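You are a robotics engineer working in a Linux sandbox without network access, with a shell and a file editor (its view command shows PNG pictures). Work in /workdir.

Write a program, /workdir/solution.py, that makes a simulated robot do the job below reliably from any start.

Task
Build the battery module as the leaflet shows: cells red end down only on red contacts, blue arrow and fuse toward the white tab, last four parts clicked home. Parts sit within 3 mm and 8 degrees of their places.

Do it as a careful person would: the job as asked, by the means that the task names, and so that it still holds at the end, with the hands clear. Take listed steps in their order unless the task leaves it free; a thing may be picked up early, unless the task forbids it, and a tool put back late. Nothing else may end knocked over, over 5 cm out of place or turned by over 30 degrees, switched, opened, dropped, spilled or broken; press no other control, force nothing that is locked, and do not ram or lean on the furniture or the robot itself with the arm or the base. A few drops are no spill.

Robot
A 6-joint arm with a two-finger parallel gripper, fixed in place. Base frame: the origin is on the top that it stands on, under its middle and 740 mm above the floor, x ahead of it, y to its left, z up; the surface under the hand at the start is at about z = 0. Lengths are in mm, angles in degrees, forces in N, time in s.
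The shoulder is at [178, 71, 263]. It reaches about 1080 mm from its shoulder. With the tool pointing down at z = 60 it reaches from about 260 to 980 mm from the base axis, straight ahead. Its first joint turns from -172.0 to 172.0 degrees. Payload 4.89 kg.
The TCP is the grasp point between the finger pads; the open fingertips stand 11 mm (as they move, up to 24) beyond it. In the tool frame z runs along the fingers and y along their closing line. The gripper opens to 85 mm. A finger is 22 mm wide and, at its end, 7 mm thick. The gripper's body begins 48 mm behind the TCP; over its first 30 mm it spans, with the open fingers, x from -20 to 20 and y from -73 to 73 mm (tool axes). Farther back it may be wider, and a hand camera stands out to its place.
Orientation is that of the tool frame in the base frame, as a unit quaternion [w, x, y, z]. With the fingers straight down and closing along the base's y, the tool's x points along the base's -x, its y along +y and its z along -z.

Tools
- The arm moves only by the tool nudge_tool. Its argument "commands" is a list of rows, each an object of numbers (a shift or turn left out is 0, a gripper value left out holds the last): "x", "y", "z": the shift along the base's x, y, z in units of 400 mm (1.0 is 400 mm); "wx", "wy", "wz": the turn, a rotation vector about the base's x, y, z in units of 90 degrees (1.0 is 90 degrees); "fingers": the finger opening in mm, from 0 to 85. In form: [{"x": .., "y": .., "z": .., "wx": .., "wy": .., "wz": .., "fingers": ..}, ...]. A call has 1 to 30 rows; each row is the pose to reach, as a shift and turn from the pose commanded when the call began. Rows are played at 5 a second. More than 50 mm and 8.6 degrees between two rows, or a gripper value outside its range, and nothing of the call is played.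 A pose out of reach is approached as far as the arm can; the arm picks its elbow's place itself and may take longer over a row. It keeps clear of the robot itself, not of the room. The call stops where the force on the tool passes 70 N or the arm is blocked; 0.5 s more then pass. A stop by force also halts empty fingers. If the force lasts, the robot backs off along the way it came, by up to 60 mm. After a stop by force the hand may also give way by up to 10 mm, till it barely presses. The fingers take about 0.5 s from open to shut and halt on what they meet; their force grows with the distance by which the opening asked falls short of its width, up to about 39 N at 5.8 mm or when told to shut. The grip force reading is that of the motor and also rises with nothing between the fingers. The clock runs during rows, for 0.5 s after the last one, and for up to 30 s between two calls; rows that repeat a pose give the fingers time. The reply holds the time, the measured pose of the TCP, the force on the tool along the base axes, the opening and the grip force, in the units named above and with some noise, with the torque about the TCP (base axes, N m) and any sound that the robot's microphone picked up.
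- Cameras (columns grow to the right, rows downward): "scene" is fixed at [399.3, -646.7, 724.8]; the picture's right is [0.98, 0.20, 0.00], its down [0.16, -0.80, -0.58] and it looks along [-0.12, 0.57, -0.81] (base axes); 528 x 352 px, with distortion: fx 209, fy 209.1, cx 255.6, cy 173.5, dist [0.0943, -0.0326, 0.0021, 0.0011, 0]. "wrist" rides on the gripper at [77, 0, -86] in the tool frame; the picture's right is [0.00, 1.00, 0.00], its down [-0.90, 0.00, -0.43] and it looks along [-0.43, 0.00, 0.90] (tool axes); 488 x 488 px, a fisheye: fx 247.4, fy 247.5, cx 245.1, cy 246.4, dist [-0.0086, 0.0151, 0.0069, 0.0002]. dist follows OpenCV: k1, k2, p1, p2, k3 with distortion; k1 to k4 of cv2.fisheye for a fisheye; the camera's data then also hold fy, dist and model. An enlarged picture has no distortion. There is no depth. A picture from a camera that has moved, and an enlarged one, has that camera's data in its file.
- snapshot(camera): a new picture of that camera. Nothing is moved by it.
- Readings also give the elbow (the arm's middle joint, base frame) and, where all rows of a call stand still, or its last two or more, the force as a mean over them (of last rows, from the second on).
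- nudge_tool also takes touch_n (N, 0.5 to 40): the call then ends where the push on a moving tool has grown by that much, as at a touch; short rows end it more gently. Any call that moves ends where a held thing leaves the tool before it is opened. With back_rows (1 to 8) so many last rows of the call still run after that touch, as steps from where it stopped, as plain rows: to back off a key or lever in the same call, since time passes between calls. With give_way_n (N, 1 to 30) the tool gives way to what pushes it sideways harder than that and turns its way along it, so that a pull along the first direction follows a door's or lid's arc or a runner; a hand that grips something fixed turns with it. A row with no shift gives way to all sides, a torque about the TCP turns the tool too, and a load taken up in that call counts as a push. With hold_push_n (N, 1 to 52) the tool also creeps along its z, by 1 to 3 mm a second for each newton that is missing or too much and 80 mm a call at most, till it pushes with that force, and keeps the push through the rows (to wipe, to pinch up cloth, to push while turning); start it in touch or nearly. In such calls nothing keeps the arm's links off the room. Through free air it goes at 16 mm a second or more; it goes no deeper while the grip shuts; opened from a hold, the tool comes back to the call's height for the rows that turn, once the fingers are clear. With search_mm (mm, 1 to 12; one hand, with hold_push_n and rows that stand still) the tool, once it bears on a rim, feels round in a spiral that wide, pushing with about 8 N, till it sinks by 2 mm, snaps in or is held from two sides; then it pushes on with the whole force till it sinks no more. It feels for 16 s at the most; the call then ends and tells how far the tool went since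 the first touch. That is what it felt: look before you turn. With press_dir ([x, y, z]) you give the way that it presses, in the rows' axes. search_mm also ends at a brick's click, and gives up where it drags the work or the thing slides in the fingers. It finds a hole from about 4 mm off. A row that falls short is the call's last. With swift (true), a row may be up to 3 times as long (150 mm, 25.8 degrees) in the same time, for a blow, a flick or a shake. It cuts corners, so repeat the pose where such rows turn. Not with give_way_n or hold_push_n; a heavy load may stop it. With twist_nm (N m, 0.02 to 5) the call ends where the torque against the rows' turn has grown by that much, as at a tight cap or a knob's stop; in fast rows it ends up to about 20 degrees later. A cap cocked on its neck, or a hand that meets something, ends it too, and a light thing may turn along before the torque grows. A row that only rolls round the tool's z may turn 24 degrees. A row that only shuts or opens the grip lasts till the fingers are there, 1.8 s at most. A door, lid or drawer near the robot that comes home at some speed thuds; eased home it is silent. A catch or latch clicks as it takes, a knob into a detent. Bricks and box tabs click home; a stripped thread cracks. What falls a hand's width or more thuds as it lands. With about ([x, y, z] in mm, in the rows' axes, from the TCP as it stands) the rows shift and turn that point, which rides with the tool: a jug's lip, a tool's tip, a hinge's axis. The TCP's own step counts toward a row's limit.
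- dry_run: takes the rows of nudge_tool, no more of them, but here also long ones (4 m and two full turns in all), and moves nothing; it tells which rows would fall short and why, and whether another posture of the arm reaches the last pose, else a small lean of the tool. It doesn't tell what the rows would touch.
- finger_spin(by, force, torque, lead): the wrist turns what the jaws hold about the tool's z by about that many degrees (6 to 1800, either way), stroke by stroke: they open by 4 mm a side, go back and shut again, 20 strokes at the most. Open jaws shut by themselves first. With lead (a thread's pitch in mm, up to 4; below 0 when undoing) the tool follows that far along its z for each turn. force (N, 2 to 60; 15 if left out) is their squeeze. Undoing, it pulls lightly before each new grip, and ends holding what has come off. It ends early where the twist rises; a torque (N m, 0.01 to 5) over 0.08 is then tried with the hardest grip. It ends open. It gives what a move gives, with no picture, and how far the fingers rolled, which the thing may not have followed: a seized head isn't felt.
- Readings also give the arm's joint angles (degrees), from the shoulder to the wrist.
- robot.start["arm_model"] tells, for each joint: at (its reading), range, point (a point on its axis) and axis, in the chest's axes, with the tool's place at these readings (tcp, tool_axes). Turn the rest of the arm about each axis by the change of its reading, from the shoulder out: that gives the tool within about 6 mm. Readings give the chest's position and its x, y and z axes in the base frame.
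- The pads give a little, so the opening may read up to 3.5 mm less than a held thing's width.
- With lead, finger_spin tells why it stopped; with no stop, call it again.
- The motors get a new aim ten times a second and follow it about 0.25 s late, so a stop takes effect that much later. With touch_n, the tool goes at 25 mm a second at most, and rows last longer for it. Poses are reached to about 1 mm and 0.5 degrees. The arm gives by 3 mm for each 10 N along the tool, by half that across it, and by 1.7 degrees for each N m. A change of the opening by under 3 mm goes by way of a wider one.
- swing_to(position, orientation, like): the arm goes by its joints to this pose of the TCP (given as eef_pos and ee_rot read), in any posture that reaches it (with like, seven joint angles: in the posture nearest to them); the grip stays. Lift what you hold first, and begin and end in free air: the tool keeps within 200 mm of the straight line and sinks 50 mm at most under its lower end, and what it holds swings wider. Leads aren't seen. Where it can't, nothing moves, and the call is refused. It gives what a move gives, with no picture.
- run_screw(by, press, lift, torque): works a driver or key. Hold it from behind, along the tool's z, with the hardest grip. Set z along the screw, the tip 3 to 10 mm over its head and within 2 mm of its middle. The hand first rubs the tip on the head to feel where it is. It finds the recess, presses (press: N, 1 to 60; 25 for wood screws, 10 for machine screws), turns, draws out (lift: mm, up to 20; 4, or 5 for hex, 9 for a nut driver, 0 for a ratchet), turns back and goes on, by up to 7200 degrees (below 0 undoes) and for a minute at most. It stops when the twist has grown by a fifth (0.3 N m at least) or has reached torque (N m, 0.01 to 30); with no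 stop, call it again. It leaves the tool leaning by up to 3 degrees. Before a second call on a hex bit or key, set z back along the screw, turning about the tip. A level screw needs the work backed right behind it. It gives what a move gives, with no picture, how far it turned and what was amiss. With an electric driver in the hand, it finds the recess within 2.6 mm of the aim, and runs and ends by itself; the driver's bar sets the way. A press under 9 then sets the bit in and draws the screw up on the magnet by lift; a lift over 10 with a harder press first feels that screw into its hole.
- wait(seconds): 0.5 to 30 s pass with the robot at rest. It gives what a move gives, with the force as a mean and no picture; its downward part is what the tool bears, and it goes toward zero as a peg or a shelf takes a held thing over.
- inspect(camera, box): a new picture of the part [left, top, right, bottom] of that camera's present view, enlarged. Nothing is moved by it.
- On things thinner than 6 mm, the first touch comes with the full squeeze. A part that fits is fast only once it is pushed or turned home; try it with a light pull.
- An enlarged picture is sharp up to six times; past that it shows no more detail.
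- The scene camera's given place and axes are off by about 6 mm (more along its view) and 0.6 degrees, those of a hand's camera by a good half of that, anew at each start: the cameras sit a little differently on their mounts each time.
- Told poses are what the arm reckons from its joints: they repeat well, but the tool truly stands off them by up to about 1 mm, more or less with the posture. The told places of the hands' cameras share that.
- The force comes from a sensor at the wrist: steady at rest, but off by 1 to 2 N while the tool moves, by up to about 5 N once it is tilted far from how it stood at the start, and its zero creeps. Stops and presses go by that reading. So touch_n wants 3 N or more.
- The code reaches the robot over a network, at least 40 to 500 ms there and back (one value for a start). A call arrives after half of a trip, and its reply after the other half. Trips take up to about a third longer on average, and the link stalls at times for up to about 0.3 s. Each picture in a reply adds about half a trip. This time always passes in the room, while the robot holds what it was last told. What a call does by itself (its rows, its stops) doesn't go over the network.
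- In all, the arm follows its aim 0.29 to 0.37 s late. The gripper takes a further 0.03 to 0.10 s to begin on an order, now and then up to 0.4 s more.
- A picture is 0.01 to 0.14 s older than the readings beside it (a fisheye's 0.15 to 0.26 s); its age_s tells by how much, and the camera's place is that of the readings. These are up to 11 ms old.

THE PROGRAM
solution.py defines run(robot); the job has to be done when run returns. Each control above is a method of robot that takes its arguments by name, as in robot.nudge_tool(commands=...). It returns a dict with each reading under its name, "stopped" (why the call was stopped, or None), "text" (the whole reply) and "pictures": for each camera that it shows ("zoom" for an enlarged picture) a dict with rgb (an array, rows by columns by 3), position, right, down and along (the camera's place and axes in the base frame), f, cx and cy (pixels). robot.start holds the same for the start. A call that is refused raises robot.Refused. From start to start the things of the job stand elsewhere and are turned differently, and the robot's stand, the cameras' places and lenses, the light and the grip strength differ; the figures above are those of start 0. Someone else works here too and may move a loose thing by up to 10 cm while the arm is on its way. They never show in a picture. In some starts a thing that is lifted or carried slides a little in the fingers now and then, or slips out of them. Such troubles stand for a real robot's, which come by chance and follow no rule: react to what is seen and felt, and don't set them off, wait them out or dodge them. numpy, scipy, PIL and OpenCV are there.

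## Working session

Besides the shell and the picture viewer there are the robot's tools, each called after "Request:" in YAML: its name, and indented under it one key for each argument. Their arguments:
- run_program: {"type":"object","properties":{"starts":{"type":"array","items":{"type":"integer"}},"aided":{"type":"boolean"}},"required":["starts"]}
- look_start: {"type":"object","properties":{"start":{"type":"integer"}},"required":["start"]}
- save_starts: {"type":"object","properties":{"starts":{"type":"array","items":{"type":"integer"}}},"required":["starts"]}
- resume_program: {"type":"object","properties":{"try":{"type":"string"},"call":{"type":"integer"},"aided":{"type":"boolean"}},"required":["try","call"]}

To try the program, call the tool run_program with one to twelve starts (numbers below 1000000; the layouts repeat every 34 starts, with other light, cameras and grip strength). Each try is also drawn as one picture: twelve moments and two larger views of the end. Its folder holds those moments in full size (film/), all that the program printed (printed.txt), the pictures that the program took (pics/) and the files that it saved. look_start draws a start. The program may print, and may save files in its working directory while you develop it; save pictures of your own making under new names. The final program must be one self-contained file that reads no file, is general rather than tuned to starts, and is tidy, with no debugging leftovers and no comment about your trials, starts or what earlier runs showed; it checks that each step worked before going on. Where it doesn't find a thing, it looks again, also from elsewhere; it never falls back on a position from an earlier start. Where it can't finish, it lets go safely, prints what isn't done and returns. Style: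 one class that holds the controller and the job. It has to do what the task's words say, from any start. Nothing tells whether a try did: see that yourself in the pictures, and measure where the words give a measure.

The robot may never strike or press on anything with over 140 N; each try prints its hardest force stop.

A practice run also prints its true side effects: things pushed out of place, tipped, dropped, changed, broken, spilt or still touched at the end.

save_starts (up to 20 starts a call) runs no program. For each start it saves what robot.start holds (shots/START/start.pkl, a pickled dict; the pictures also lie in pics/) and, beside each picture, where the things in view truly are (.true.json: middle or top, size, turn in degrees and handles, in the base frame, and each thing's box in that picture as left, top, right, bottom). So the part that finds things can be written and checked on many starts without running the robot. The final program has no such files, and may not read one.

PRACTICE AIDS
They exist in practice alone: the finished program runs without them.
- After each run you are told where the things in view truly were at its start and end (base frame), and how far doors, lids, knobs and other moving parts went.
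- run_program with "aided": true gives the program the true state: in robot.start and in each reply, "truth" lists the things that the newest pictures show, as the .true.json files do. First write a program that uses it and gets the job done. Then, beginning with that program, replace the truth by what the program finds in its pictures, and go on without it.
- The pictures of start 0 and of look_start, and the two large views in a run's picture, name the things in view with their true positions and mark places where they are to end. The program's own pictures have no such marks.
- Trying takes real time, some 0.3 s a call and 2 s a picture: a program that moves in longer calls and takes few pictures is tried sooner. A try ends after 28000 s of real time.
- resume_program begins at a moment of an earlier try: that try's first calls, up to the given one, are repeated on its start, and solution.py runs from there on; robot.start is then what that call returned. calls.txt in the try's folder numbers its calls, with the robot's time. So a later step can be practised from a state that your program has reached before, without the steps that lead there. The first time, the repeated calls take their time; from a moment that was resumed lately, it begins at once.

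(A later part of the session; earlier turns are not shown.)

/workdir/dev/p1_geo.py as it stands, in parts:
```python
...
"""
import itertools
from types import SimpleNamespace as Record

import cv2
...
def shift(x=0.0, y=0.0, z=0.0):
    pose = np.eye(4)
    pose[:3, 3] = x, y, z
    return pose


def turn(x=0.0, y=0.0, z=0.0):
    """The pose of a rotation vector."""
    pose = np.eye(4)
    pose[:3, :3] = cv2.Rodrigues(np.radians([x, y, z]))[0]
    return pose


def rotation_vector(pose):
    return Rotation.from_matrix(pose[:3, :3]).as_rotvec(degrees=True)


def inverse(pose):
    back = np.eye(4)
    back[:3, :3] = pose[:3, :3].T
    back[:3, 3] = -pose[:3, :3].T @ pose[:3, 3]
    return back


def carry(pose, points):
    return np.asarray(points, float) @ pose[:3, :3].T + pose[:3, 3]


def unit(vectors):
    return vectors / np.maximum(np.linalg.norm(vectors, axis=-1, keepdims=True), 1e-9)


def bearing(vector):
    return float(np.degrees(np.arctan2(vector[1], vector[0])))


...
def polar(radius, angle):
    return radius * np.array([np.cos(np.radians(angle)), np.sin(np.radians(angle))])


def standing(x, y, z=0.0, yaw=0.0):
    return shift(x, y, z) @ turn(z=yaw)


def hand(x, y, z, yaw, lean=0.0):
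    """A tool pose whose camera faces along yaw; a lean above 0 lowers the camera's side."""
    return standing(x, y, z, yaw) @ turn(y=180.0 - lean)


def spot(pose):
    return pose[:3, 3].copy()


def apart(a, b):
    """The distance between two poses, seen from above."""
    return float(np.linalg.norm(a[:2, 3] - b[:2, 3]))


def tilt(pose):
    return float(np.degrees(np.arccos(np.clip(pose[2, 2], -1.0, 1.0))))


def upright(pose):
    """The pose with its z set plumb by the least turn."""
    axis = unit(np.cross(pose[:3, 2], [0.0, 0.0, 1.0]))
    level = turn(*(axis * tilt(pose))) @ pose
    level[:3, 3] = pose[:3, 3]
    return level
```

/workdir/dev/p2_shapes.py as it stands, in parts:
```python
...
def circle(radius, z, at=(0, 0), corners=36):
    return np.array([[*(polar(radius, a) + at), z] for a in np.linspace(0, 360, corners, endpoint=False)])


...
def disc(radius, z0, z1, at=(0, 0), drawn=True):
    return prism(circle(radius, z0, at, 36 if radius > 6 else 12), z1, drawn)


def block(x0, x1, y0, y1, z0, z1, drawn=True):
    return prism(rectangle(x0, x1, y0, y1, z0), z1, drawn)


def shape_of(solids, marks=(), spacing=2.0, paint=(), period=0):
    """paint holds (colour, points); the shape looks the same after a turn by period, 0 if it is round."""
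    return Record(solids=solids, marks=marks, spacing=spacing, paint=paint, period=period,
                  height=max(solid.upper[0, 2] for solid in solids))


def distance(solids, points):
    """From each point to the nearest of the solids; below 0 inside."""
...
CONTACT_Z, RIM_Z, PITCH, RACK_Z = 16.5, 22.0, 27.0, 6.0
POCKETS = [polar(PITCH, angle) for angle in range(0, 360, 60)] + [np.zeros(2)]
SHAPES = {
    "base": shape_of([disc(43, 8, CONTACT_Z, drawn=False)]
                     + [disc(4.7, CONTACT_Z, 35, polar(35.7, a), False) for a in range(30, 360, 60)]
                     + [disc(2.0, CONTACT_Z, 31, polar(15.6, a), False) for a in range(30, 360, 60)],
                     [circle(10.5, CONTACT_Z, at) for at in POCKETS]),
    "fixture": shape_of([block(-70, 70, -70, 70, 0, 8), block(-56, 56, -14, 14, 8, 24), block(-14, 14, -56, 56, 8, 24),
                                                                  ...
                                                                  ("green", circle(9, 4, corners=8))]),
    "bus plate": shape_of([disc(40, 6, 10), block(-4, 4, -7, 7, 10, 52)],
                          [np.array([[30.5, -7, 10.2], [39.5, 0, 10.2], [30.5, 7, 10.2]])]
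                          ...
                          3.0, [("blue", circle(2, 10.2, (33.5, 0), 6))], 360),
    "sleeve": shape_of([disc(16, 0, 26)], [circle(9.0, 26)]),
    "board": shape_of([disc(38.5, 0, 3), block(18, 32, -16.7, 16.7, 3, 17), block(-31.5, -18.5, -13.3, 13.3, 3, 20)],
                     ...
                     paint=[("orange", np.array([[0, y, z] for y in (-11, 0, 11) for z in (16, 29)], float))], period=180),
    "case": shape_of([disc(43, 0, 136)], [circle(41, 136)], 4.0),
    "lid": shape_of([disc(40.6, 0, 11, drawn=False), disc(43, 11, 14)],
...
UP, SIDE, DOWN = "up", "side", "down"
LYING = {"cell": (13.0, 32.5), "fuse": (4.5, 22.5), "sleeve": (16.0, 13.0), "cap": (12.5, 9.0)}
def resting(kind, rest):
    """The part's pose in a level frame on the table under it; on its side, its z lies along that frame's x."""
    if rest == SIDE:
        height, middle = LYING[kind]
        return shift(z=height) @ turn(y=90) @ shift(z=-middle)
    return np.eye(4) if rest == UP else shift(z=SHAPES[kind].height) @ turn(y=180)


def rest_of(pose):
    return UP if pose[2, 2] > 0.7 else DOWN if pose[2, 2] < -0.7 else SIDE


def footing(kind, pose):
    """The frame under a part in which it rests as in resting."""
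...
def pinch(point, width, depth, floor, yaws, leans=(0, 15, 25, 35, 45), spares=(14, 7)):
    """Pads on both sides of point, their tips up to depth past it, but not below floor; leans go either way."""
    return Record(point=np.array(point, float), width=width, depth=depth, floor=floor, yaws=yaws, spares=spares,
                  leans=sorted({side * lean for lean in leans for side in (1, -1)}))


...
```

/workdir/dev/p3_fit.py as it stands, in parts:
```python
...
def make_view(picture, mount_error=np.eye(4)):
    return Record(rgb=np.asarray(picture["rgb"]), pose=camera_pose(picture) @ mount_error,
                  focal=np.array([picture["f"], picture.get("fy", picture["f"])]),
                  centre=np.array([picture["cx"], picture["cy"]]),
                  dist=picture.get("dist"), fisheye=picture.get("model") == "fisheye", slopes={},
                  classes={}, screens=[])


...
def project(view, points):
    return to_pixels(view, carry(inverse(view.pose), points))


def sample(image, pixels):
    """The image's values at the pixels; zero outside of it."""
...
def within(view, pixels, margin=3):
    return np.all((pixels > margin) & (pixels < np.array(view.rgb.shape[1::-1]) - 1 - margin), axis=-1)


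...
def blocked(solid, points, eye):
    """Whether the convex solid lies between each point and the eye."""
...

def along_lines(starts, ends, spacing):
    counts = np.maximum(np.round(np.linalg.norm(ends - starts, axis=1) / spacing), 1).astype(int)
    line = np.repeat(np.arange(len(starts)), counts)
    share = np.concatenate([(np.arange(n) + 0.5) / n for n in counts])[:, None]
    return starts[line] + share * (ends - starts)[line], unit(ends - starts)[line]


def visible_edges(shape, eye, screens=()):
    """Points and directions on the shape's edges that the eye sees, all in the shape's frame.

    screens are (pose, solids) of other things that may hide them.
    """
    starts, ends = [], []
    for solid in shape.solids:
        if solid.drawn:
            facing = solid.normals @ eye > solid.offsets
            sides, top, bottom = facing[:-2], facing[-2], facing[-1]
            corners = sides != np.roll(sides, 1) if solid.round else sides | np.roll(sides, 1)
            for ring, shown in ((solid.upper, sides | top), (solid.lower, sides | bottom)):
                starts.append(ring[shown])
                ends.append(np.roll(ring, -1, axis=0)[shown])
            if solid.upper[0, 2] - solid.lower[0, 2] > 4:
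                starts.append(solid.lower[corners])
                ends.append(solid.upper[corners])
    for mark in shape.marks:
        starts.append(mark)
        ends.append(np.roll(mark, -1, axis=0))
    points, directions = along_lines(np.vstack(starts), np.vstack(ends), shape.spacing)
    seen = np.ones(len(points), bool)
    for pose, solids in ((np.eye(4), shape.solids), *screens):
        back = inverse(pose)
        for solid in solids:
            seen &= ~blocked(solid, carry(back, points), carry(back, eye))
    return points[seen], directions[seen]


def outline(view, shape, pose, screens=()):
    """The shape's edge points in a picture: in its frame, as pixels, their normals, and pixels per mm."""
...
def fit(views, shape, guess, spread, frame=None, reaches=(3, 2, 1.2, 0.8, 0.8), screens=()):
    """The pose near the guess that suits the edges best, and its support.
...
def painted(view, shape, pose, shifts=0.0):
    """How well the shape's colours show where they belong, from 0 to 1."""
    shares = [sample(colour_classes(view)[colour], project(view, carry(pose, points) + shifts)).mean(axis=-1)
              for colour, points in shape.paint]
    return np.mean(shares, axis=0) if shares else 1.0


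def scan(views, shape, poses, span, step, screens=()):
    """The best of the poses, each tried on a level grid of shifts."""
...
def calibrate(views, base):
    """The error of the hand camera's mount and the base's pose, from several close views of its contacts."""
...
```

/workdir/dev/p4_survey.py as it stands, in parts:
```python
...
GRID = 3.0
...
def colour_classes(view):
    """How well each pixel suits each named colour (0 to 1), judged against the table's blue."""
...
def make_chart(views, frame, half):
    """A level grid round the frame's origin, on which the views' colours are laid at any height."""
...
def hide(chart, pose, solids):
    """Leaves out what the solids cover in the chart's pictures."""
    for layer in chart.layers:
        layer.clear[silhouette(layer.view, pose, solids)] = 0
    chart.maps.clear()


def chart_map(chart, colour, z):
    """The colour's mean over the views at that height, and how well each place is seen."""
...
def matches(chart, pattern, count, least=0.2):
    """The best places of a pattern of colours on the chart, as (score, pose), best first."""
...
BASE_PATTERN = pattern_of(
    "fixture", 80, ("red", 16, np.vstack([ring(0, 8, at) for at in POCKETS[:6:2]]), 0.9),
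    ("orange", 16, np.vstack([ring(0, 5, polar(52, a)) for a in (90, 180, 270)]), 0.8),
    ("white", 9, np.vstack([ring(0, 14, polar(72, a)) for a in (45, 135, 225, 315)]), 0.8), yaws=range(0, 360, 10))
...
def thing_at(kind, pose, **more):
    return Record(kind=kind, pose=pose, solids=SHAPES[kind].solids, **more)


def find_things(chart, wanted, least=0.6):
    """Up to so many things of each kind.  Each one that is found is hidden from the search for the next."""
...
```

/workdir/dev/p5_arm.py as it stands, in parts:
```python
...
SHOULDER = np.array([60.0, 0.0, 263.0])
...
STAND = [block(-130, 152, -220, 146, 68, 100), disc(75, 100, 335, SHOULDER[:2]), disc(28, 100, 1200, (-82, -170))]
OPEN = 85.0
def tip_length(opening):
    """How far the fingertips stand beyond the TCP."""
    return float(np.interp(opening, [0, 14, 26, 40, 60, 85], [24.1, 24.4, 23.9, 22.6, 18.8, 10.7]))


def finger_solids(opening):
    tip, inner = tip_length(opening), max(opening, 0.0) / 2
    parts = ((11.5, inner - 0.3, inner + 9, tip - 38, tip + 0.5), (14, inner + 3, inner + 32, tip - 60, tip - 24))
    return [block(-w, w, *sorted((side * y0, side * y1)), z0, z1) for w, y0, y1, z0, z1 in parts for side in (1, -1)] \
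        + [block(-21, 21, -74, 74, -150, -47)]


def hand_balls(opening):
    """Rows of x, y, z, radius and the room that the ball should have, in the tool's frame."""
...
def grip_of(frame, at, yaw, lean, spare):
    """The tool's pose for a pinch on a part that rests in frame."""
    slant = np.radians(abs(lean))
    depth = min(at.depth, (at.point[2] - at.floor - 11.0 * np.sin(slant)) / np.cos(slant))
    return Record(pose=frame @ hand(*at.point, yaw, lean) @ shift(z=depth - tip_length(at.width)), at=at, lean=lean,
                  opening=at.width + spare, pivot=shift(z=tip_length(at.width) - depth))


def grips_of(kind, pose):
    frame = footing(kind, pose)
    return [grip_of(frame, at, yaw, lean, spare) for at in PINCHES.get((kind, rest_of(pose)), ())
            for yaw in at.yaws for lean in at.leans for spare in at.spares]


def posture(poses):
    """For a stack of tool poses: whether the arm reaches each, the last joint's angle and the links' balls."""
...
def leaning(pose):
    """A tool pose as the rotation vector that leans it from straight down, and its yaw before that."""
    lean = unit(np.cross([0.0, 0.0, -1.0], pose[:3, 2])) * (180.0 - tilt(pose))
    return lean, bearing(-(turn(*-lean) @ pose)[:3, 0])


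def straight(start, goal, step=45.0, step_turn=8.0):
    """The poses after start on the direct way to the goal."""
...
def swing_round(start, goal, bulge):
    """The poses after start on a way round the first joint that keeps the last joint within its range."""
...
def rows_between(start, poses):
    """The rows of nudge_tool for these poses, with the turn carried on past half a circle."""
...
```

```bash
cd /workdir; python3 - <<'E'
s=open('dev/p2_shapes.py').read()
s=s.replace("disc(40, 6, 10), block(-4, 4, -7, 7, 10, 52)","disc(40, 8, 12), block(-4, 4, -7, 7, 12, 51.5)").replace("10.2","12.3")
s=s.replace("[circle(9.0, 26)]","[circle(10.0, 26), circle(8.6, 24.6)]").replace("shape_of([disc(43, 0, 136)], [circle(41, 136)], 4.0)","shape_of([disc(42.8, 0, 136)], spacing=4.0)")
open('dev/p2_shapes.py','w').write(s)
E
cat > dev/p6_motion.py <<'E'


class ModuleBuilder:
    """The controller and the job.  A step that goes wrong raises RuntimeError and is tried anew."""

    def __init__(self, robot):
        self.robot = robot
        self.reading = robot.start
        self.aim = self.tool
        self.opening = OPEN
        self.lens = make_view(robot.start["pictures"]["wrist"])
        self.mount = inverse(self.tool) @ self.lens.pose
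        self.mount_error = np.eye(4)
        self.steps = list(STEPS)
        self.base = None
        self.chart = None
        self.fixed = []
        self.things = []
        self.built = []
        self.held = None
        self.clicked = False

    # ------------------------------------------------------------ readings and plain moves

    @property
    def tool(self):
        w, x, y, z = self.reading["ee_rot"]
        pose = shift(*self.reading["eef_pos"])
        pose[:3, :3] = Rotation.from_quat([x, y, z, w]).as_matrix()
        return pose

    @property
    def force(self):
        return np.array(self.reading["wrist_force"])

    @property
    def gap(self):
        return self.reading["finger_gap"]

    def play(self, poses, **options):
        """Moves through poses that lie a row apart.  Returns whether the last one was reached."""
        for first in range(0, len(poses), 30):
            part = poses[first:first + 30]
            rows = [{**row, "fingers": float(self.opening)} for row in rows_between(self.aim, part)]
            self.reading = self.robot.nudge_tool(commands=rows, **options)
            self.clicked |= "click" in self.reading["text"]
            cut = bool(self.reading["stopped"]) or "out of reach" in self.reading["text"]
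            self.aim = self.tool if cut else part[-1]
            if self.held and self.gap < self.held.grip.at.width - 4.5:
                self.held = None
                raise RuntimeError("the part has left the fingers")
            if cut:
                return False
        return True

    def arrive(self, poses):
        """Plays a way through free air.  It ends with a short row, which the arm meets most exactly, and a rest."""
        goal, before = poses[-1], ([self.aim] + poses)[-2]
        back = spot(before) - spot(goal)
        last = shift(*(3.0 * unit(back) if np.linalg.norm(back) > 3.0 else (0, 0, 3.0))) @ goal
        if not self.play(poses[:-1] + [last, goal, goal]):
            raise RuntimeError(f"the arm did not get there ({self.reading['stopped'] or 'out of reach'})")
        if np.linalg.norm(self.force) < 6:
            self.aim = self.tool

    def move(self, goal, step=45.0):
        self.arrive(straight(self.aim, goal, step))

    def feel(self, goal, push=5.0, step=4.0, slow=8.0):
        """Moves toward the goal, the last stretch slowly.  Returns whether it touched something on the way."""
        ahead = spot(goal) - spot(self.aim)
        near = shift(*(-unit(ahead) * slow)) @ goal
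        fast = straight(self.aim, near, step) if np.linalg.norm(ahead) > slow + 2 else []
        return not self.play(fast + straight(([self.aim] + fast)[-1], goal, 1.6), touch_n=push)

    def set_fingers(self, opening):
        self.opening = min(opening, OPEN)
        self.play([self.aim] * 3)

    # ------------------------------------------------------------ planning ways

    def obstacles(self, but=None, wary=False):
        """wary widens the tall loose things by as far as someone may have moved them."""
        found = [(thing.pose, thing.solids) for thing in self.fixed + self.things + self.built if thing is not but]
        for thing in self.things if wary else ():
            if thing.kind in ("cell", "case") and rest_of(thing.pose) != SIDE:
                solid = thing.solids[-1]
                found.append((shift(*thing.pose[:2, 3]), [disc(solid.half[0] + 100, 0, solid.upper[0, 2] + RACK_Z)]))
        return found + [(np.eye(4), STAND)]

    def room(self, poses, opening, load=None, but=None, wary=False):
        """For each tool pose, the least clearance as a share of what it should be: 1 is enough."""
        poses = np.array(poses)
        reached, _, links, radii = posture(poses)
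        balls = hand_balls(opening)
        off_table = balls[:, 4] > 3
        if load is not None:
            balls, off_table = np.vstack([balls, load]), np.append(off_table, np.zeros(len(load), bool))
        centres = np.concatenate([np.einsum("nij,bj->nbi", poses[:, :3, :3], balls[:, :3]) + poses[:, None, :3, 3],
                                  links], axis=1)
        gaps = np.where(np.append(off_table, np.ones(len(radii), bool)), centres[..., 2], np.inf)
        for pose, solids in self.obstacles(but, wary):
            reach = 130 + max(np.linalg.norm(np.abs(solid.middle) + solid.half) for solid in solids)
            near = np.sum((centres - pose[:3, 3]) ** 2, axis=-1) < reach ** 2
            gaps[near] = np.minimum(gaps[near], distance(solids, carry(inverse(pose), centres[near])))
        share = (gaps - np.append(balls[:, 3], radii)) / np.append(balls[:, 4], np.full(len(radii), 20.0))
        return np.where(reached, np.minimum(share.min(axis=1), 3.0), -9.0)

    def free_room(self, poses, wary=False):
        """The room for the hand as it is now, with what it holds."""
        if self.held is None:
            return self.room(poses, self.opening, wary=wary)
        rims = np.vstack([rim[::3 if solid.round else 1] for solid in self.held.solids for rim in (solid.lower, solid.upper)])
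        load = np.column_stack([carry(self.held.in_hand, rims), np.tile([3.0, 10.0], (len(rims), 1))])
        return self.room(poses, self.held.grip.at.width, load, wary=wary)

    def in_reach(self, poses):
        picks = np.unique(np.linspace(0, len(poses) - 1, 30).round().astype(int))
        reply = self.robot.dry_run(commands=rows_between(self.aim, [poses[k] for k in picks]))
        return "fall short" not in reply["text"]

    def way_to(self, goal):
        """The lowest clear way: back along the fingers, round the first joint, and in along the fingers."""
        start = self.aim
        needed = np.clip(self.free_room([start, goal]).min() - 0.15, -9.0, 1.0)
        lowest, far, checks = min(start[2, 3], goal[2, 3]), apart(start, goal) > 120, 0
        for rise, bulge in sorted(itertools.product(range(0, 400, 25), (0, 80, 160)), key=lambda pair: pair[0] + pair[1]):
            up, over = (pose @ shift(z=(lowest + rise - pose[2, 3]) / min(pose[2, 2], -0.5))
                        if lowest + rise > pose[2, 3] else pose for pose in (start, goal))
            crossing = swing_round(up, over, bulge)
            if self.free_room(crossing, far).min() < (1.0 if rise or far else needed):
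                continue
            way = (straight(start, up) if up is not start else []) + crossing \
                + (straight(over, goal) if over is not goal else [])
            if self.free_room([pose for a, b in zip([start] + way, way) for pose in straight(a, b, 16.0)]).min() >= needed:
                if self.in_reach(way):
                    return way
                checks += 1
                if checks == 5:
                    break
        return None

    def travel(self, *goals):
        """Goes to the first of the goals that a clear way leads to, and returns its number."""
        for number, goal in enumerate(goals[:8]):
            way = self.way_to(goal)
            if way is not None:
                self.arrive(way)
                return number
        raise RuntimeError("there is no clear way")

    def effort(self, goals):
        """How far the last joint has to turn for each goal, with a charge for the ends of its range."""
        rolls = posture(np.array([self.aim, *goals]))[1]
        return np.abs(rolls[1:] - rolls[0]) + 4 * np.maximum(np.abs(rolls[1:]) - 140, 0)

    # ------------------------------------------------------------ looking

    def take_picture(self, picture):
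        view = make_view(picture, self.mount_error)
        view.screens = [(self.tool, finger_solids(self.gap))]
        return view

    def snapshot(self):
        return self.take_picture(self.robot.snapshot(camera="wrist")["pictures"]["wrist"])

    def close_up(self, shape, pose, margin=8.0):
        """An enlarged picture of the place where this shape should be."""
        points = carry(pose, np.vstack([rim for solid in shape.solids for rim in (solid.lower, solid.upper)]))
        self.lens.pose = self.tool @ self.mount @ self.mount_error
        pixels = project(self.lens, points)
        nearest = np.linalg.norm(points - spot(self.lens.pose), axis=1).min()
        half = max(np.ptp(pixels, axis=0).max() / 2 + margin * self.lens.focal[0] / nearest, 30.0)
        size = np.array(self.lens.rgb.shape[1::-1])
        middle = np.clip((pixels.min(axis=0) + pixels.max(axis=0)) / 2, 40, size - 40)
        box = [*np.maximum(middle - half, 0), *np.minimum(middle + half, size)]
        reply = self.robot.inspect(camera="wrist", box=[int(round(edge)) for edge in box])
        return self.take_picture(reply["pictures"]["zoom"])

    def overview(self, place, facing):
        """A wide picture from high above the place, or from as near to that as the arm gets."""
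        middle = SHOULDER[:2] + polar(600, 0.8 * bearing(place - SHOULDER[:2]))
        goals = [hand(*(place + share * (middle - place) + polar(self.mount[0, 3], yaw)), 340, yaw)
                 for share in (0.0, 0.2, 0.4, 0.6) for yaw in facing + np.array([180, 0, 150, 210])]
        self.opening = OPEN
        self.travel(*(goal for goal, room in zip(goals, self.free_room(goals)) if room >= 1))
        return self.snapshot()

    def look_from_above(self, thing, height):
        """Brings the hand so far over the thing's top, where nothing hides it from the camera."""
        shape = SHAPES[thing.kind]
        middle = carry(thing.pose, [0, 0, shape.height / 2])
        top = max(carry(thing.pose, solid.upper)[:, 2].max() for solid in shape.solids)
        goals = [hand(*middle[:2], top, yaw, lean) @ shift(z=-height) for lean in (0, 15, -15, 30, -30, 45, -45)
                 for yaw in range(0, 360, 30)]
        self.opening = OPEN
        cost = self.effort(goals) + 15 * np.array([180 - tilt(goal) for goal in goals])
        points, screens = carry(thing.pose, shape.solids[0].upper[::3]), self.screens_near(thing)
        ranked = [k for k in np.argsort(cost) if self.free_room([goals[k]])[0] >= 1][:24]
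        ranked.sort(key=lambda k: cost[k] + 1500 * np.mean(hidden(points, spot(goals[k] @ self.mount), screens)))
        self.travel(*(goals[k] for k in ranked))

    def screens_near(self, thing):
        others = [other for other in self.things + self.built if other is not thing and other.kind not in FURNITURE]
        return [(other.pose, other.solids) for other in others if apart(other.pose, thing.pose) < 160] + [(np.eye(4), STAND[:1])]

    def find_base(self):
        """The base's rough pose, from where the hand is or from an arc of places round the robot."""
        self.move(shift(z=340 - self.aim[2, 3]) @ self.aim)
        for azimuth in (None, *(bearing(spot(self.aim)) + change for change in (0, 35, -35, 70, 105, -70))):
            try:
                view = self.snapshot() if azimuth is None else self.overview(polar(560, azimuth), azimuth + 90)
            except RuntimeError:
                continue
            for _, pose in matches(make_chart([view], shift(*view.pose[:2, 3]), (450, 450)), BASE_PATTERN, 1, 0.6):
                return pose
        raise RuntimeError("the base is not to be seen")

    def set_up(self):
        """Finds the base and the things round it, and measures on the base how the camera sits on the hand."""
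        self.mount_error, self.fixed = np.eye(4), []
        self.base = self.find_base()
        views = [self.overview(carry(self.base, [*place, 0])[:2], bearing(self.base[:3, 0])) for place in LOOKOUTS[:3]]
        for _, pose in matches(make_chart(views, self.base, (120, 120)), BASE_PATTERN, 1, 0.5):
            self.base = pose
        self.take_stock(views)
        x, y = self.base[:2, 3]
        straight_on = bearing(spot(self.base) - SHOULDER) - 15
        rolls = np.array([135, 45, -45, -135]) * np.sign(posture(self.aim[None])[1][0] + 0.01)
        close = []
        for roll, z in zip(rolls, (200, 110, 200, 110)):
            goals = [hand(x, y, z + more, straight_on - roll + change) for more in (0, 40, 80) for change in (0, 20, -20)]
            self.travel(*(goal for goal, room in zip(goals, self.free_room(goals)) if room >= 1.5))
            close.append(self.close_up(SHAPES["base"], self.base))
        self.base, self.mount_error, support = calibrate(close, self.base)
        print('DBG cal', round(support, 2), spot(self.base), bearing(self.base[:3, 0]), spot(self.mount_error), rotation_vector(self.mount_error))  #DBG
        if support < 0.6:
            raise RuntimeError("the base's contacts are not to be made out")
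        for view in views:
            view.pose = view.pose @ self.mount_error
        self.fixed = []
        self.take_stock(views)
        self.survey(views)

    def take_stock(self, views):
        """Finds the parts that are not built in yet, and what else stands on the table.  Returns the missing kinds."""
        wanted = Counter([step.kind for step in self.steps] + list(FURNITURE)) - Counter(thing.kind for thing in self.fixed)
        leaflets = [thing for thing in self.fixed if thing.kind == "leaflet"]
        self.chart = make_chart(views, self.base, (420, 630))
        hide(self.chart, np.eye(4), STAND)
        hide(self.chart, self.base, SHAPES["fixture"].solids[1:])
        for thing in leaflets + self.built:
            hide(self.chart, thing.pose, thing.solids)
        found = find_things(self.chart, wanted)
        self.fixed = [thing_at("fixture", self.base)] + leaflets + [thing for thing in found if thing.kind == "leaflet"]
        self.things = [thing for thing in found if thing.kind != "leaflet"]
        print('DBG stock', [(t.kind, *carry(t.pose, [0, 0, SHAPES[t.kind].height / 2])[:2].round().astype(int).tolist(), round(t.score, 2)) for t in found if t.score < 0.85 or len(self.built) == 99], 'missing', dict(wanted - Counter(thing.kind for thing in found)))  #DBG

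    def survey(self, views=()):
        """Looks the table over, from more places as long as a tall thing or the next part is missing."""
        views = list(views)
        for count in range(3, len(LOOKOUTS) + 1, 2):
            if len(views) < count:
                places = [carry(self.base, [*place, 0])[:2] for place in LOOKOUTS[len(views):count]]
                for place in sorted(places, key=lambda place: np.linalg.norm(place - self.aim[:2, 3])):
                    views.append(self.overview(place, bearing(self.base[:3, 0])))
                self.take_stock(views)
            missing = Counter(step.kind for step in self.steps) - Counter(thing.kind for thing in self.things)
            if len(self.fixed) > 1 and not set(missing) & {"cell", "case", self.steps[0].kind}:
                break

    def check_table(self, but=None):
        """Makes sure that the loose things near the hand still lie where they did."""
        view = self.snapshot()
        for thing in self.things:
            if thing is not but and thing.kind not in FURNITURE and hasattr(thing, "pattern"):
                colour, z, points, enough = thing.pattern.patches[0]
                points = carry(upright(footing(thing.kind, thing.pose)), np.column_stack([points, 0 * points[:, 0] + z])[::7])
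                eye, pixels = spot(view.pose), project(view, points)
                screens = self.screens_near(thing) + view.screens
                screens += [(self.tool @ self.held.in_hand, self.held.solids)] if self.held else []
                seen = (unit(eye - points)[:, 2] > 0.6) & (np.linalg.norm(pixels - view.centre, axis=1) < view.focal[0])
                seen &= within(view, pixels) & ~hidden(points, eye, screens)
                if seen.mean() > 0.9 and sample(colour_classes(view)[colour], pixels[seen]).max() < 0.3:
                    raise RuntimeError(f"the {thing.kind} has been moved")

    def locate(self, thing, views, span=15.0):
        """Fits a loose thing's shape to close pictures; it may lie askew on something."""
        shape, rest, screens = SHAPES[thing.kind], rest_of(thing.pose), self.screens_near(thing)
        lying = resting(thing.kind, rest)
        place = footing(thing.kind, thing.pose)
        if span:
            yaws = range(0, 360 if rest == SIDE else max(shape.period, 1), 10)
            guesses = [standing(*place[:2, 3], 0, yaw) @ lying for yaw in yaws]
            place = scan(views, shape, guesses, span, 2.5, screens) @ inverse(lying)
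        level = upright(place)
        level[2, 3] = 0.0
        fits = [fit(views, shape, level @ lying, [4, 4, 0, 0, 0, 8], level, screens=screens)]
        if thing.kind == "cell" and rest != SIDE:
            eye = spot(views[-1].pose)
            raised = shift(*(RACK_Z * (eye - spot(level)) / (eye[2] - 50))) @ level
            raised[2, 3] = RACK_Z
            fits.append(fit(views, shape, raised @ lying, [4, 4, 0, 0, 0, 0], level, screens=screens))
        pose, support = max(fits, key=lambda result: result[1])
        if support < 0.8 and thing.kind != "case":
            starts = [place] + [level @ shift(z=4) @ turn(*polar(9, way)) for way in range(0, 360, 90)]
            for start in starts[:5 if thing.kind in ("board", "fuse") or rest == SIDE else 1]:
                askew = fit(views, shape, start @ lying, [5, 5, 6, 9, 9, 8], start, (4, 3, 2, 2, 1.2, 0.8, 0.8), screens)
                if askew[1] > support + 0.06:
                    pose, support = askew[0], askew[1] - 0.05
        self.debug('locate', thing.kind, views, pose, support, screens, [round(f[1], 2) for f in fits])  #DBG
        if support < 0.3 or painted(views[-1], shape, pose) < 0.4:
            raise RuntimeError(f"the {thing.kind} is not where it was seen")
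        thing.pose = pose

    def look_in_hand(self):
        """Measures how the held part sits between the fingers, where it may have slid."""
        held, shape = self.held, SHAPES[self.held.kind]
        view = self.close_up(shape, self.tool @ held.in_hand)
        pose, support = fit([view], shape, self.tool @ held.in_hand, [2, 0.4, 2, 0.4, 3, 0.5], self.tool @ held.grip.pivot,
                            (4, 3, 2, 1.2, 0.8, 0.8))
        self.debug('in hand', held.kind, [view], pose, support, (), spot(inverse(self.tool) @ pose) - spot(held.in_hand), rotation_vector(inverse(self.tool) @ pose @ inverse(held.in_hand)))  #DBG
        if support < 0.3:
            raise RuntimeError(f"the {held.kind} is not to be made out in the hand")
        held.in_hand = inverse(self.tool) @ pose
E
cat > dev/p7_job.py <<'E'

    # ------------------------------------------------------------ taking and setting down

    def rank_grips(self, thing, goals):
        """The grips that there is room for, best first; those that also suit one of the goals come before all others."""
        grips = grips_of(thing.kind, thing.pose)
        if not grips:
            raise RuntimeError(f"the {thing.kind} lies so that it cannot be gripped")
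        rooms = np.zeros(len(grips))
        for opening in {grip.opening for grip in grips}:
            picks = [k for k, grip in enumerate(grips) if grip.opening == opening]
            poses = [pose for k in picks for pose in (grips[k].pose, grips[k].pose @ shift(z=-20), grips[k].pose @ shift(z=-HOVER),
                                                      shift(z=LIFT) @ grips[k].pose)]
            rooms[picks] = self.room(poses, opening, but=thing).reshape(-1, 4).min(axis=1)
        efforts, ranked = self.effort([grip.pose for grip in grips]), []
        for grip, room, effort in zip(grips, rooms, efforts):
            if room > 0:
                grip.room, grip.suits = room, room > 0.4 and bool(self.seats_for(thing.kind, inverse(grip.pose) @ thing.pose, grip, goals))
                grip.cost = (0 if grip.suits else 5 + abs(grip.lean) / 20) + 6 * max(1 - room, 0) - 0.4 * min(room, 2) \
                    + effort / 200 - (grip.opening - grip.at.width) / 12 + abs(grip.at.point[0]) / 60 * (rest_of(thing.pose) == SIDE)
                ranked.append(grip)
        return sorted(ranked, key=lambda grip: grip.cost)

    def seats_for(self, kind, in_hand, grip, goals):
        """Those of the goals that a part can be brought to as it is held, best first."""
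        steep = 52 if kind == "fuse" else 14
        goals = [goal for goal in goals if 180 - tilt(goal @ inverse(in_hand)) < steep]
        if not goals or (kind == "cell" and grip.lean):
            return []
        tools = [shift(z=14) @ goal @ inverse(in_hand) for goal in goals]
        rooms = self.room(tools, grip.at.width)
        costs = self.effort(tools) - 60 * np.minimum(rooms, 2)
        return [goals[k] for k in np.argsort(costs) if rooms[k] >= 0.8]

    def squeeze(self, thing, grip):
        """Shuts the fingers and makes sure that they have the part."""
        self.set_fingers(0.0)
        if not grip.at.width - 4.5 < self.gap < grip.at.width + 2.5 or (thing.kind in ("case", "lid") and self.gap < 0.3):
            self.set_fingers(grip.opening)
            raise RuntimeError(f"the fingers missed the {thing.kind}")
        in_hand = inverse(self.tool) @ thing.pose
        in_hand[1, 3] -= (inverse(self.tool) @ grip.pose)[1, 3]
        self.things = [other for other in self.things if other is not thing]
        self.held = Record(kind=thing.kind, solids=thing.solids, grip=grip, in_hand=in_hand)

    def take(self, thing, goals):
        """Looks closely at a part and picks it up.  Returns whether the grip suits the goals."""
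        self.look_from_above(thing, 110)
        self.check_table(but=thing)
        views = [self.close_up(SHAPES[thing.kind], thing.pose, 16)]
        self.locate(thing, views)
        grips = self.rank_grips(thing, goals)[:8]
        grip = grips[self.travel(*(grip.pose @ shift(z=-HOVER) for grip in grips))]
        print('DBG grip', thing.kind, 'lean', grip.lean, 'room', round(grip.room, 2), 'suits', grip.suits, 'open', grip.opening)  #DBG
        on_part = inverse(thing.pose) @ grip.pose
        self.locate(thing, views + [self.close_up(SHAPES[thing.kind], thing.pose)], span=0)
        grip.pose = thing.pose @ on_part
        self.opening = grip.opening
        self.move(grip.pose @ shift(z=-HOVER + 8))
        if self.feel(grip.pose, slow=5) and np.linalg.norm(spot(self.tool) - spot(grip.pose)) > 2.5:
            raise RuntimeError(f"the fingers met something on the way to the {thing.kind}")
        self.squeeze(thing, grip)
        self.move(shift(z=LIFT) @ self.aim, 8)
        return grip.suits

    def let_go(self, spare=8.0):
        """Opens the fingers a little.  Returns the part, at the pose where it was left."""
        held, self.held = self.held, None
        thing = thing_at(held.kind, self.tool @ held.in_hand)
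        self.set_fingers(held.grip.at.width + spare)
        return thing

    def back_off(self, length=HOVER):
        self.move(self.aim @ shift(z=-length), 15)

    def set_down(self, pose):
        """Lowers the held part to this pose on the table and opens the fingers round it."""
        self.look_in_hand()
        tool = pose @ inverse(self.held.in_hand)
        self.move(shift(z=7) @ tool, 15)
        if not self.feel(shift(z=-4) @ tool, 3.5, slow=11) or self.tool[2, 3] > tool[2, 3] + 4:
            raise RuntimeError(f"the {self.held.kind} did not come down on the table")
        thing = self.let_go()
        thing.pose = pose
        self.things.append(thing)
        return thing

    def regrip(self, thing, grip):
        """Turns the open fingers about a part that rests between them, and takes it again."""
        pivots = straight(self.aim @ self.last_pivot, grip.pose @ grip.pivot, 6.0, 6.0)
        poses = [shift(z=2.5) @ pivot @ inverse(grip.pivot) for pivot in pivots]
        if not self.play(poses + [grip.pose] * 2):
            raise RuntimeError(f"the fingers met something at the {thing.kind}")
        self.squeeze(thing, grip)

    def plan_turns(self, place, rest):
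        """The stations at which the held part is set down at place and gripped anew, till it rests as wanted.

        Each has the part's pose, the tool's pose that sets it down, and the next grip.
        """
        held, kind = self.held, self.held.kind
        now = rest_of(hand(0, 0, 0, 0, held.grip.lean) @ held.in_hand)
        frame = footing(kind, hand(0, 0, 0, 0, held.grip.lean) @ held.in_hand)
        pose = place @ turn(z=bearing(frame[:3, 0])) @ resting(kind, now)
        stations = [Record(pose=pose, tool=pose @ inverse(held.in_hand), grip=None)]
        while rest is not None and rest_of(pose) != rest:
            lying = rest_of(pose) == SIDE
            forward = not lying or ((pose[:3, 2] @ place[:3, 0] > 0) == (rest == DOWN))
            height, middle = LYING[kind]
            end = max(middle - 18, 0)
            point = (-end if forward else end, 0, height) if lying else (0, 0, middle + end)
            lean = (38 if lying else 50) if forward else -42
            grip = grip_of(place, pinch(point, 2 * height, 4, 1.5, ()), 0, lean, 8)
            stations[-1].grip = grip
            turned = turn(*(place[:3, 1] * (90 if forward else -90))) @ pose
            turned[:3, 3] += spot(place) - spot(footing(kind, turned))
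            stations.append(Record(pose=turned, tool=turned @ inverse(pose) @ grip.pose, grip=None))
            pose = turned
        return stations

    def rearrange(self, rest=None):
        """Sets the held part down on an open stretch of the table, and turns it over there till it rests as wanted."""
        chart, kind = self.chart, self.held.kind
        table = chart_map(chart, "table", 0)[..., 0] > 0.6
        clear = cv2.distanceTransform(np.pad(table, 1).astype(np.uint8), cv2.DIST_L2, 3)[1:-1, 1:-1] * GRID
        points, clear = chart.points[::10, ::10].reshape(-1, 3), clear[::10, ::10].ravel()
        for thing in self.things:
            clear = np.minimum(clear, distance(thing.solids, carry(inverse(thing.pose), points)))
        radius = np.linalg.norm(points[:, :2] - SHOULDER[:2], axis=1)
        cost = np.linalg.norm(points - spot(self.base), axis=1) + 0.3 * np.linalg.norm(points[:, :2] - self.aim[:2, 3], axis=1) \
            + 4 * np.maximum(100 - clear, 0) + 3 * np.maximum(np.abs(radius - 590) - 150, 0)
        options = []
        for k in [k for k in np.argsort(cost) if clear[k] > SHAPES[kind].solids[0].half[0] + 30][:60]:
            for yaw in range(0, 360, 45):
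                stations = self.plan_turns(standing(*points[k, :2], 0, yaw), rest)
                tools = [station.tool for station in stations] + [station.grip.pose for station in stations[:-1]]
                lifted = [shift(z=12) @ tool for tool in tools] + [tools[len(stations) - 1] @ shift(z=-HOVER)]
                room = self.room(lifted, self.held.grip.opening).min()
                if room >= 1.2:
                    options.append((cost[k] + self.effort(tools).max() - 80 * min(room, 2), stations))
            if len(options) > 24:
                break
        plans = [stations for _, stations in sorted(options, key=lambda option: option[0])]
        stations = plans[self.travel(*(shift(z=HOVER) @ stations[0].tool for stations in plans))]
        self.check_table()
        for station, following in zip(stations, stations[1:] + [None]):
            self.last_pivot = self.held.grip.pivot
            thing = self.set_down(station.pose)
            if following:
                self.regrip(thing, station.grip)
                raised = [shift(z=25) @ tool @ station.grip.pivot for tool in (self.aim, following.tool)]
                raised[0][2, 3] = raised[1][2, 3] = max(raised[0][2, 3], raised[1][2, 3])
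                self.arrive(straight(self.aim, raised[0] @ inverse(station.grip.pivot), 12)
                            + [pivot @ inverse(station.grip.pivot) for pivot in straight(*raised)])
        self.set_fingers(self.opening + 8)
        self.back_off()
        return thing

    def fetch(self, step, goals):
        """Takes a part for the step, so that it can be brought to one of the goals."""
        def trouble(thing):
            turns = {step.rest: 0, SIDE: 1 if step.rest == DOWN else 3}.get(rest_of(thing.pose), 2 if step.rest == DOWN else 4)
            return 1000 * turns + apart(thing.pose, self.base)

        if not any(thing.kind == step.kind for thing in self.things):
            raise RuntimeError(f"no {step.kind} is to be seen")
        thing = min((thing for thing in self.things if thing.kind == step.kind), key=trouble)
        for _ in range(3):
            if self.take(thing, goals):
                return
            thing = self.rearrange(step.rest if step.kind in ("cell", "sleeve", "cap") else None)
        raise RuntimeError(f"the {step.kind} could not be gripped as it is needed")

    # ------------------------------------------------------------ building

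    def goals_for(self, step):
        """The poses that the step's part may end in: all turns of it that look the same."""
        under = self.base if step.on == "base" else next(thing.pose for thing in self.built if thing.kind == step.on)
        return [under @ standing(*step.at, yaw) @ resting(step.kind, step.rest)
                for yaw in range(0, 360, SHAPES[step.kind].period or 15)]

    def insert(self, step, goals):
        """Brings the held part over its place and feels it in, trying a little to the sides where it catches."""
        held = self.held
        seats = self.seats_for(step.kind, held.in_hand, held.grip, goals)
        goal = seats[self.travel(*(shift(z=step.entry + 12) @ seat @ inverse(held.in_hand) for seat in seats))]
        self.look_in_hand()
        tool = goal @ inverse(held.in_hand)
        stop = -3.0
        if step.kind == "cell" and len(self.built) >= 3:
            tips = carry(tool, [[side * 11, 0, tip_length(self.gap)] for side in (1, -1)])[:, 2].min()
            stop = CONTACT_Z + SHAPES["cell"].height + 1.5 - tips
        self.move(shift(z=step.entry) @ tool, 15)
        print('DBG over', spot(self.tool) - spot(shift(z=step.entry) @ tool), self.force)  #DBG
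        self.clicked = False
        for offset in [(0, 0)] + [polar(radius, way) for radius in (1.2, 2.4) for way in range(0, 360, 90)]:
            if np.any(offset):
                self.move(shift(*offset, min(height + 3, step.entry)) @ tool)
            self.feel(shift(*offset, stop) @ tool, 6.0, slow=step.slack + 4)
            height = self.tool[2, 3] - tool[2, 3]
            print('DBG felt', np.round(offset, 1), spot(self.tool) - spot(tool), self.force, self.reading['stopped'], self.clicked)  #DBG
            if height < max(stop, 0) + step.slack:
                return goal
        raise RuntimeError(f"the {step.kind} does not go in")

    def press(self, push=40.0):
        """Pushes straight down with a growing force, and eases off again."""
        start = self.aim
        self.play(straight(start, shift(z=-24) @ start, 1.2), touch_n=push)
        print('DBG pressed', spot(self.tool) - spot(start), self.force, self.reading['text'][-160:].replace('\n', ' '))  #DBG
        self.move(start)

    def press_on(self, thing, yaw, opening):
        """Presses on the top of a part with the fingertips."""
        top = carry(thing.pose, [0, 0, SHAPES[thing.kind].height])
        self.opening = opening
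        goals = [hand(*top[:2], top[2] + tip_length(opening) + 12, yaw + change) for change in (0, 180)]
        self.travel(*(goals[k] for k in np.argsort(self.effort(goals))))
        self.feel(shift(z=-16) @ self.aim)
        self.press()
        self.back_off(20)

    def inspect_built(self, step, goal):
        """Measures where the step's part has come to sit."""
        thing, shape = thing_at(step.kind, goal), SHAPES[step.kind]
        self.opening = OPEN
        above = shift(*carry(goal, [0, 0, shape.height * (step.rest == UP)])) @ hand(0, 0, 90, leaning(self.aim)[1])
        self.travel(above)
        view, screens = self.close_up(shape, goal), self.screens_near(thing)
        thing.pose, support = fit([view], shape, goal, [0.7, 0.7, 3, 1, 1, 3], screens=screens)
        self.debug('built', step.kind, [view], thing.pose, support, screens, spot(thing.pose) - spot(goal), rotation_vector(thing.pose @ inverse(goal)))  #DBG
        return thing

    def build(self, step):
        goals = self.goals_for(step)
        self.fetch(step, goals)
        goal = self.insert(step, goals)
        if step.kind in ("cap", "case", "lid"):
            self.press()
        thing = self.let_go(6.0)
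        self.back_off(30)
        if step.kind == "fuse":
            self.built.append(thing)
            self.press_on(thing, bearing(goal[:3, 0]), 10.0)
            self.built.pop()
        self.built.append(self.inspect_built(step, goal))

    def recover(self):
        """Frees the hand and looks at the table anew."""
        self.aim = self.tool
        self.move(shift(z=HOVER) @ self.aim, 10)
        if self.held:
            self.rearrange()
        self.survey()

    def run(self):
        self.set_up()
        failures = 0
        while self.steps:
            try:
                self.build(self.steps[0])
                self.steps.pop(0)
            except RuntimeError as trouble:
                print(f"{self.steps[0].kind}: {trouble}")
                failures += 1
                if failures > 1:
                    return
                self.recover()


def run(robot):
    ModuleBuilder(robot).run()
E
cat >> dev/p5_arm.py <<'E'


# ---------------------------------------------------------------- the job

def step_of(kind, on, at, entry, slack, rest=UP):
    """The part goes to at in the frame of the part named on.  It is guided from entry above that, and may stop slack short."""
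    return Record(kind=kind, on=on, at=at, entry=entry, slack=slack, rest=rest)


STEPS = [step_of("cell", "base", (*POCKETS[k], CONTACT_Z), 24, 2.5) for k in (1, 3, 5)] \
    + [step_of("cell", "base", (*POCKETS[k], CONTACT_Z), 70, 2.5, DOWN) for k in (0, 2, 4)] \
    + [step_of("cell", "base", (*POCKETS[6], CONTACT_Z), 70, 2.5),
       step_of("bus plate", "base", (0, 0, CONTACT_Z + 57), 13, 2.5),
       step_of("sleeve", "bus plate", (0, 0, 12), 47, 2.5),
       step_of("board", "bus plate", (0, 0, 38), 21, 2.5),
       step_of("cap", "bus plate", (0, 0, 41), 18, 6),
       step_of("fuse", "board", (25, 0, 5), 17, 7),
       step_of("case", "base", (0, 0, RIM_Z), 133, 7),
       step_of("lid", "case", (0, 0, 125), 16, 6)]
FURNITURE = ("leaflet", "rack", "rest", "fuse block")
LOOKOUTS = [(50, 240), (50, 0), (50, -240), (190, 130), (190, -130), (-70, 130), (-70, -130), (50, 430), (50, -430)]
HOVER, LIFT = 45.0, 18.0
E
python3 - <<'E'
s=open('/workdir/dev/p1_geo.py').read()
s=s.replace("import itertools\n","import itertools\nfrom collections import Counter\n")
open('/workdir/dev/p1_geo.py','w').write(s)
s=open('/workdir/dev/p3_fit.py').read()
s=s.replace('''    seen = np.ones(len(points), bool)
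    for pose, solids in ((np.eye(4), shape.solids), *screens):
        back = inverse(pose)
        for solid in solids:
            seen &= ~blocked(solid, carry(back, points), carry(back, eye))
    return''','''    seen = ~hidden(points, eye, ((np.eye(4), shape.solids), *screens))
    return''')
s=s.replace('''def along_lines''','''def hidden(points, eye, screens):
    """Whether one of the screens, each a pose and its solids, lies between each point and the eye."""
    covered = np.zeros(len(points), bool)
    for pose, solids in screens:
        back = inverse(pose)
        for solid in solids:
            covered |= blocked(solid, carry(back, points), carry(back, eye))
    return covered


def along_lines''').replace('''    """Points and directions on the shape's edges that the eye sees, all in the shape's frame.

    screens are (pose, solids) of other things that may hide them.
    """''','''    """Points and directions on the shape's edges that the eye sees, all in the shape's frame."""''')
open('/workdir/dev/p3_fit.py','w').write(s)
E
cat > dev/hooks.py <<'E'


# ---- development hooks (not part of the final program)
import pickle, time
np.set_printoptions(precision=1, suppress=True, linewidth=200)
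_N = [0]
def _debug(self, what, kind, views, pose, support, screens, *more):
    _N[0] += 1
    shape = SHAPES[kind]
    v = views[-1]
    a = v.rgb.copy()
    for u in outline(v, shape, pose, [*screens, *v.screens])[1]:
        cv2.circle(a, (int(round(u[0] * 16)), int(round(u[1] * 16))), 14, (255, 255, 0), -1, cv2.LINE_AA, 4)
    cv2.putText(a, f'{_N[0]} {what} {kind} {support:.2f}', (4, 18), 0, 0.6, (255, 0, 255), 2)
    cv2.imwrite(f'd{_N[0]:03d}.jpg', a[:, :, ::-1])
    pickle.dump(dict(what=what, kind=kind, views=[{k: x for k, x in vars(w).items() if k not in ('slopes', 'classes')} for w in views], pose=pose, screens=screens, tool=self.tool,
                     held=self.held), open(f'd{_N[0]:03d}.pkl', 'wb'))
    c = carry(pose, [0, 0, shape.height / 2])
    print(f'DBG {_N[0]} t{self.reading["time"]:.0f} {what} {kind} {support:.2f}', c, 'tilt', round(tilt(pose), 1), *more)
ModuleBuilder.debug = _debug
_squeeze = ModuleBuilder.squeeze
def _sq(self, thing, grip):
    try:
        _squeeze(self, thing, grip)
    finally:
        print('DBG squeeze gap', self.gap, 'F', self.force, 'off', spot(inverse(self.tool) @ grip.pose))
ModuleBuilder.squeeze = _sq
_play = ModuleBuilder.play
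def _pl(self, poses, **options):
    try:
        return _play(self, poses, **options)
    finally:
        t = self.reading['text']
        if (self.reading['stopped'] and 'touch_n' not in options) or 'sound' in t or 'out of reach' in t:
            print('DBG reply', t[:60].replace('\n', ' '), '|', self.reading['stopped'], '|', [l for l in t.split('\n') if 'sound' in l or 'reach' in l])
ModuleBuilder.play = _pl
import builtins
_log = open('log.txt', 'w')
def print(*a):
    builtins.print(*a, file=_log, flush=True)
    if not str(a[0]).startswith('DBG'):
        builtins.print(*a)
E
cat > dev/build.sh <<'E'
#!/bin/bash
cd /workdir
P="dev/p1_geo.py dev/p2_shapes.py dev/p3_fit.py dev/p4_survey.py dev/p5_arm.py dev/p6_motion.py dev/p7_job.py"
if [ "$1" = final ]; then cat $P | grep -v '#DBG$' > solution.py; else cat $P dev/hooks.py $1 > solution.py; fi
python3 -m py_compile solution.py && wc -l solution.py
E
chmod +x dev/build.sh; dev/build.sh; python3 -m pyflakes solution.py 2>&1 | head
```

```text
1443 solution.py
python3.13: No module named pyflakes
```

Request:
run_program:
  starts: [0]
  aided: true

```text
start 0: the program ran to its end; ended at 174 s after 122 calls; force stops 0; side effects: none; picture: runs/012_start0/film.png
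truly, at the start (base frame, mm): green battery cell middle [849.0, -414.0, 33.0], turned 20.0 degrees; green battery cell middle [705.0, -135.0, 39.0], turned 153.0 degrees; green battery cell middle [559.0, -341.0, 33.0], turned -110.0 degrees; green battery cell middle [426.0, -375.0, 33.0], turned -34.0 degrees; green battery cell middle [721.0, -75.0, 39.0], turned -138.0 degrees; green battery cell middle [669.0, -84.0, 39.0], turned -115.0 degrees; green battery cell middle [618.0, -93.0, 39.0], turned -92.0 degrees; bus plate middle [288.0, -94.0, 27.0], turned -65.0 degrees; spacer sleeve middle [379.0, -119.0, 13.0], turned 22.0 degrees; guard board middle [303.0, -393.0, 10.0], turned 107.0 degrees; retainer cap middle [120.0, -272.0, 9.0], turned 162.0 degrees; orange fuse middle [273.0, -219.0, 5.0], turned 128.0 degrees; module case middle [585.0, -448.0, 68.0], turned -93.0 degrees; module lid middle [168.0, -379.0, 7.0], turned -84.0 degrees; contact base middle [450.0, -256.0, 22.0], turned 180.0 degrees; board rest middle [300.0, -310.0, 5.0], turned 180.0 degrees
truly, at the end (base frame, mm): green battery cell middle [849.0, -414.0, 33.0], turned 20.0 degrees; green battery cell middle [473.0, -246.0, 49.0], turned 123.0 degrees; green battery cell middle [585.0, -365.0, 13.0], turned -133.0 degrees; green battery cell middle [426.0, -246.0, 49.0], turned -19.0 degrees; green battery cell middle [721.0, -75.0, 39.0], turned -138.0 degrees; green battery cell middle [669.0, -84.0, 39.0], turned -115.0 degrees; green battery cell middle [449.0, -286.0, 49.0], turned -122.0 degrees; guard board middle [303.0, -393.0, 10.0], turned 107.0 degrees; retainer cap middle [120.0, -272.0, 9.0], turned 162.0 degrees; orange fuse middle [273.0, -219.0, 5.0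], turned 128.0 degrees; module case middle [585.0, -448.0, 68.0], turned -93.0 degrees; module lid middle [168.0, -379.0, 7.0], turned -84.0 degrees; contact base middle [450.0, -256.0, 22.0], turned -180.0 degrees; cell rack middle [674.0, -112.0, 9.0], turned -170.0 degrees; board rest middle [300.0, -310.0, 5.0], turned 180.0 degrees; module leaflet middle [292.0, -576.0, 133.0], turned 179.0 degrees
cell: the part has left the fingers
cell: the cell is not where it was seen
```

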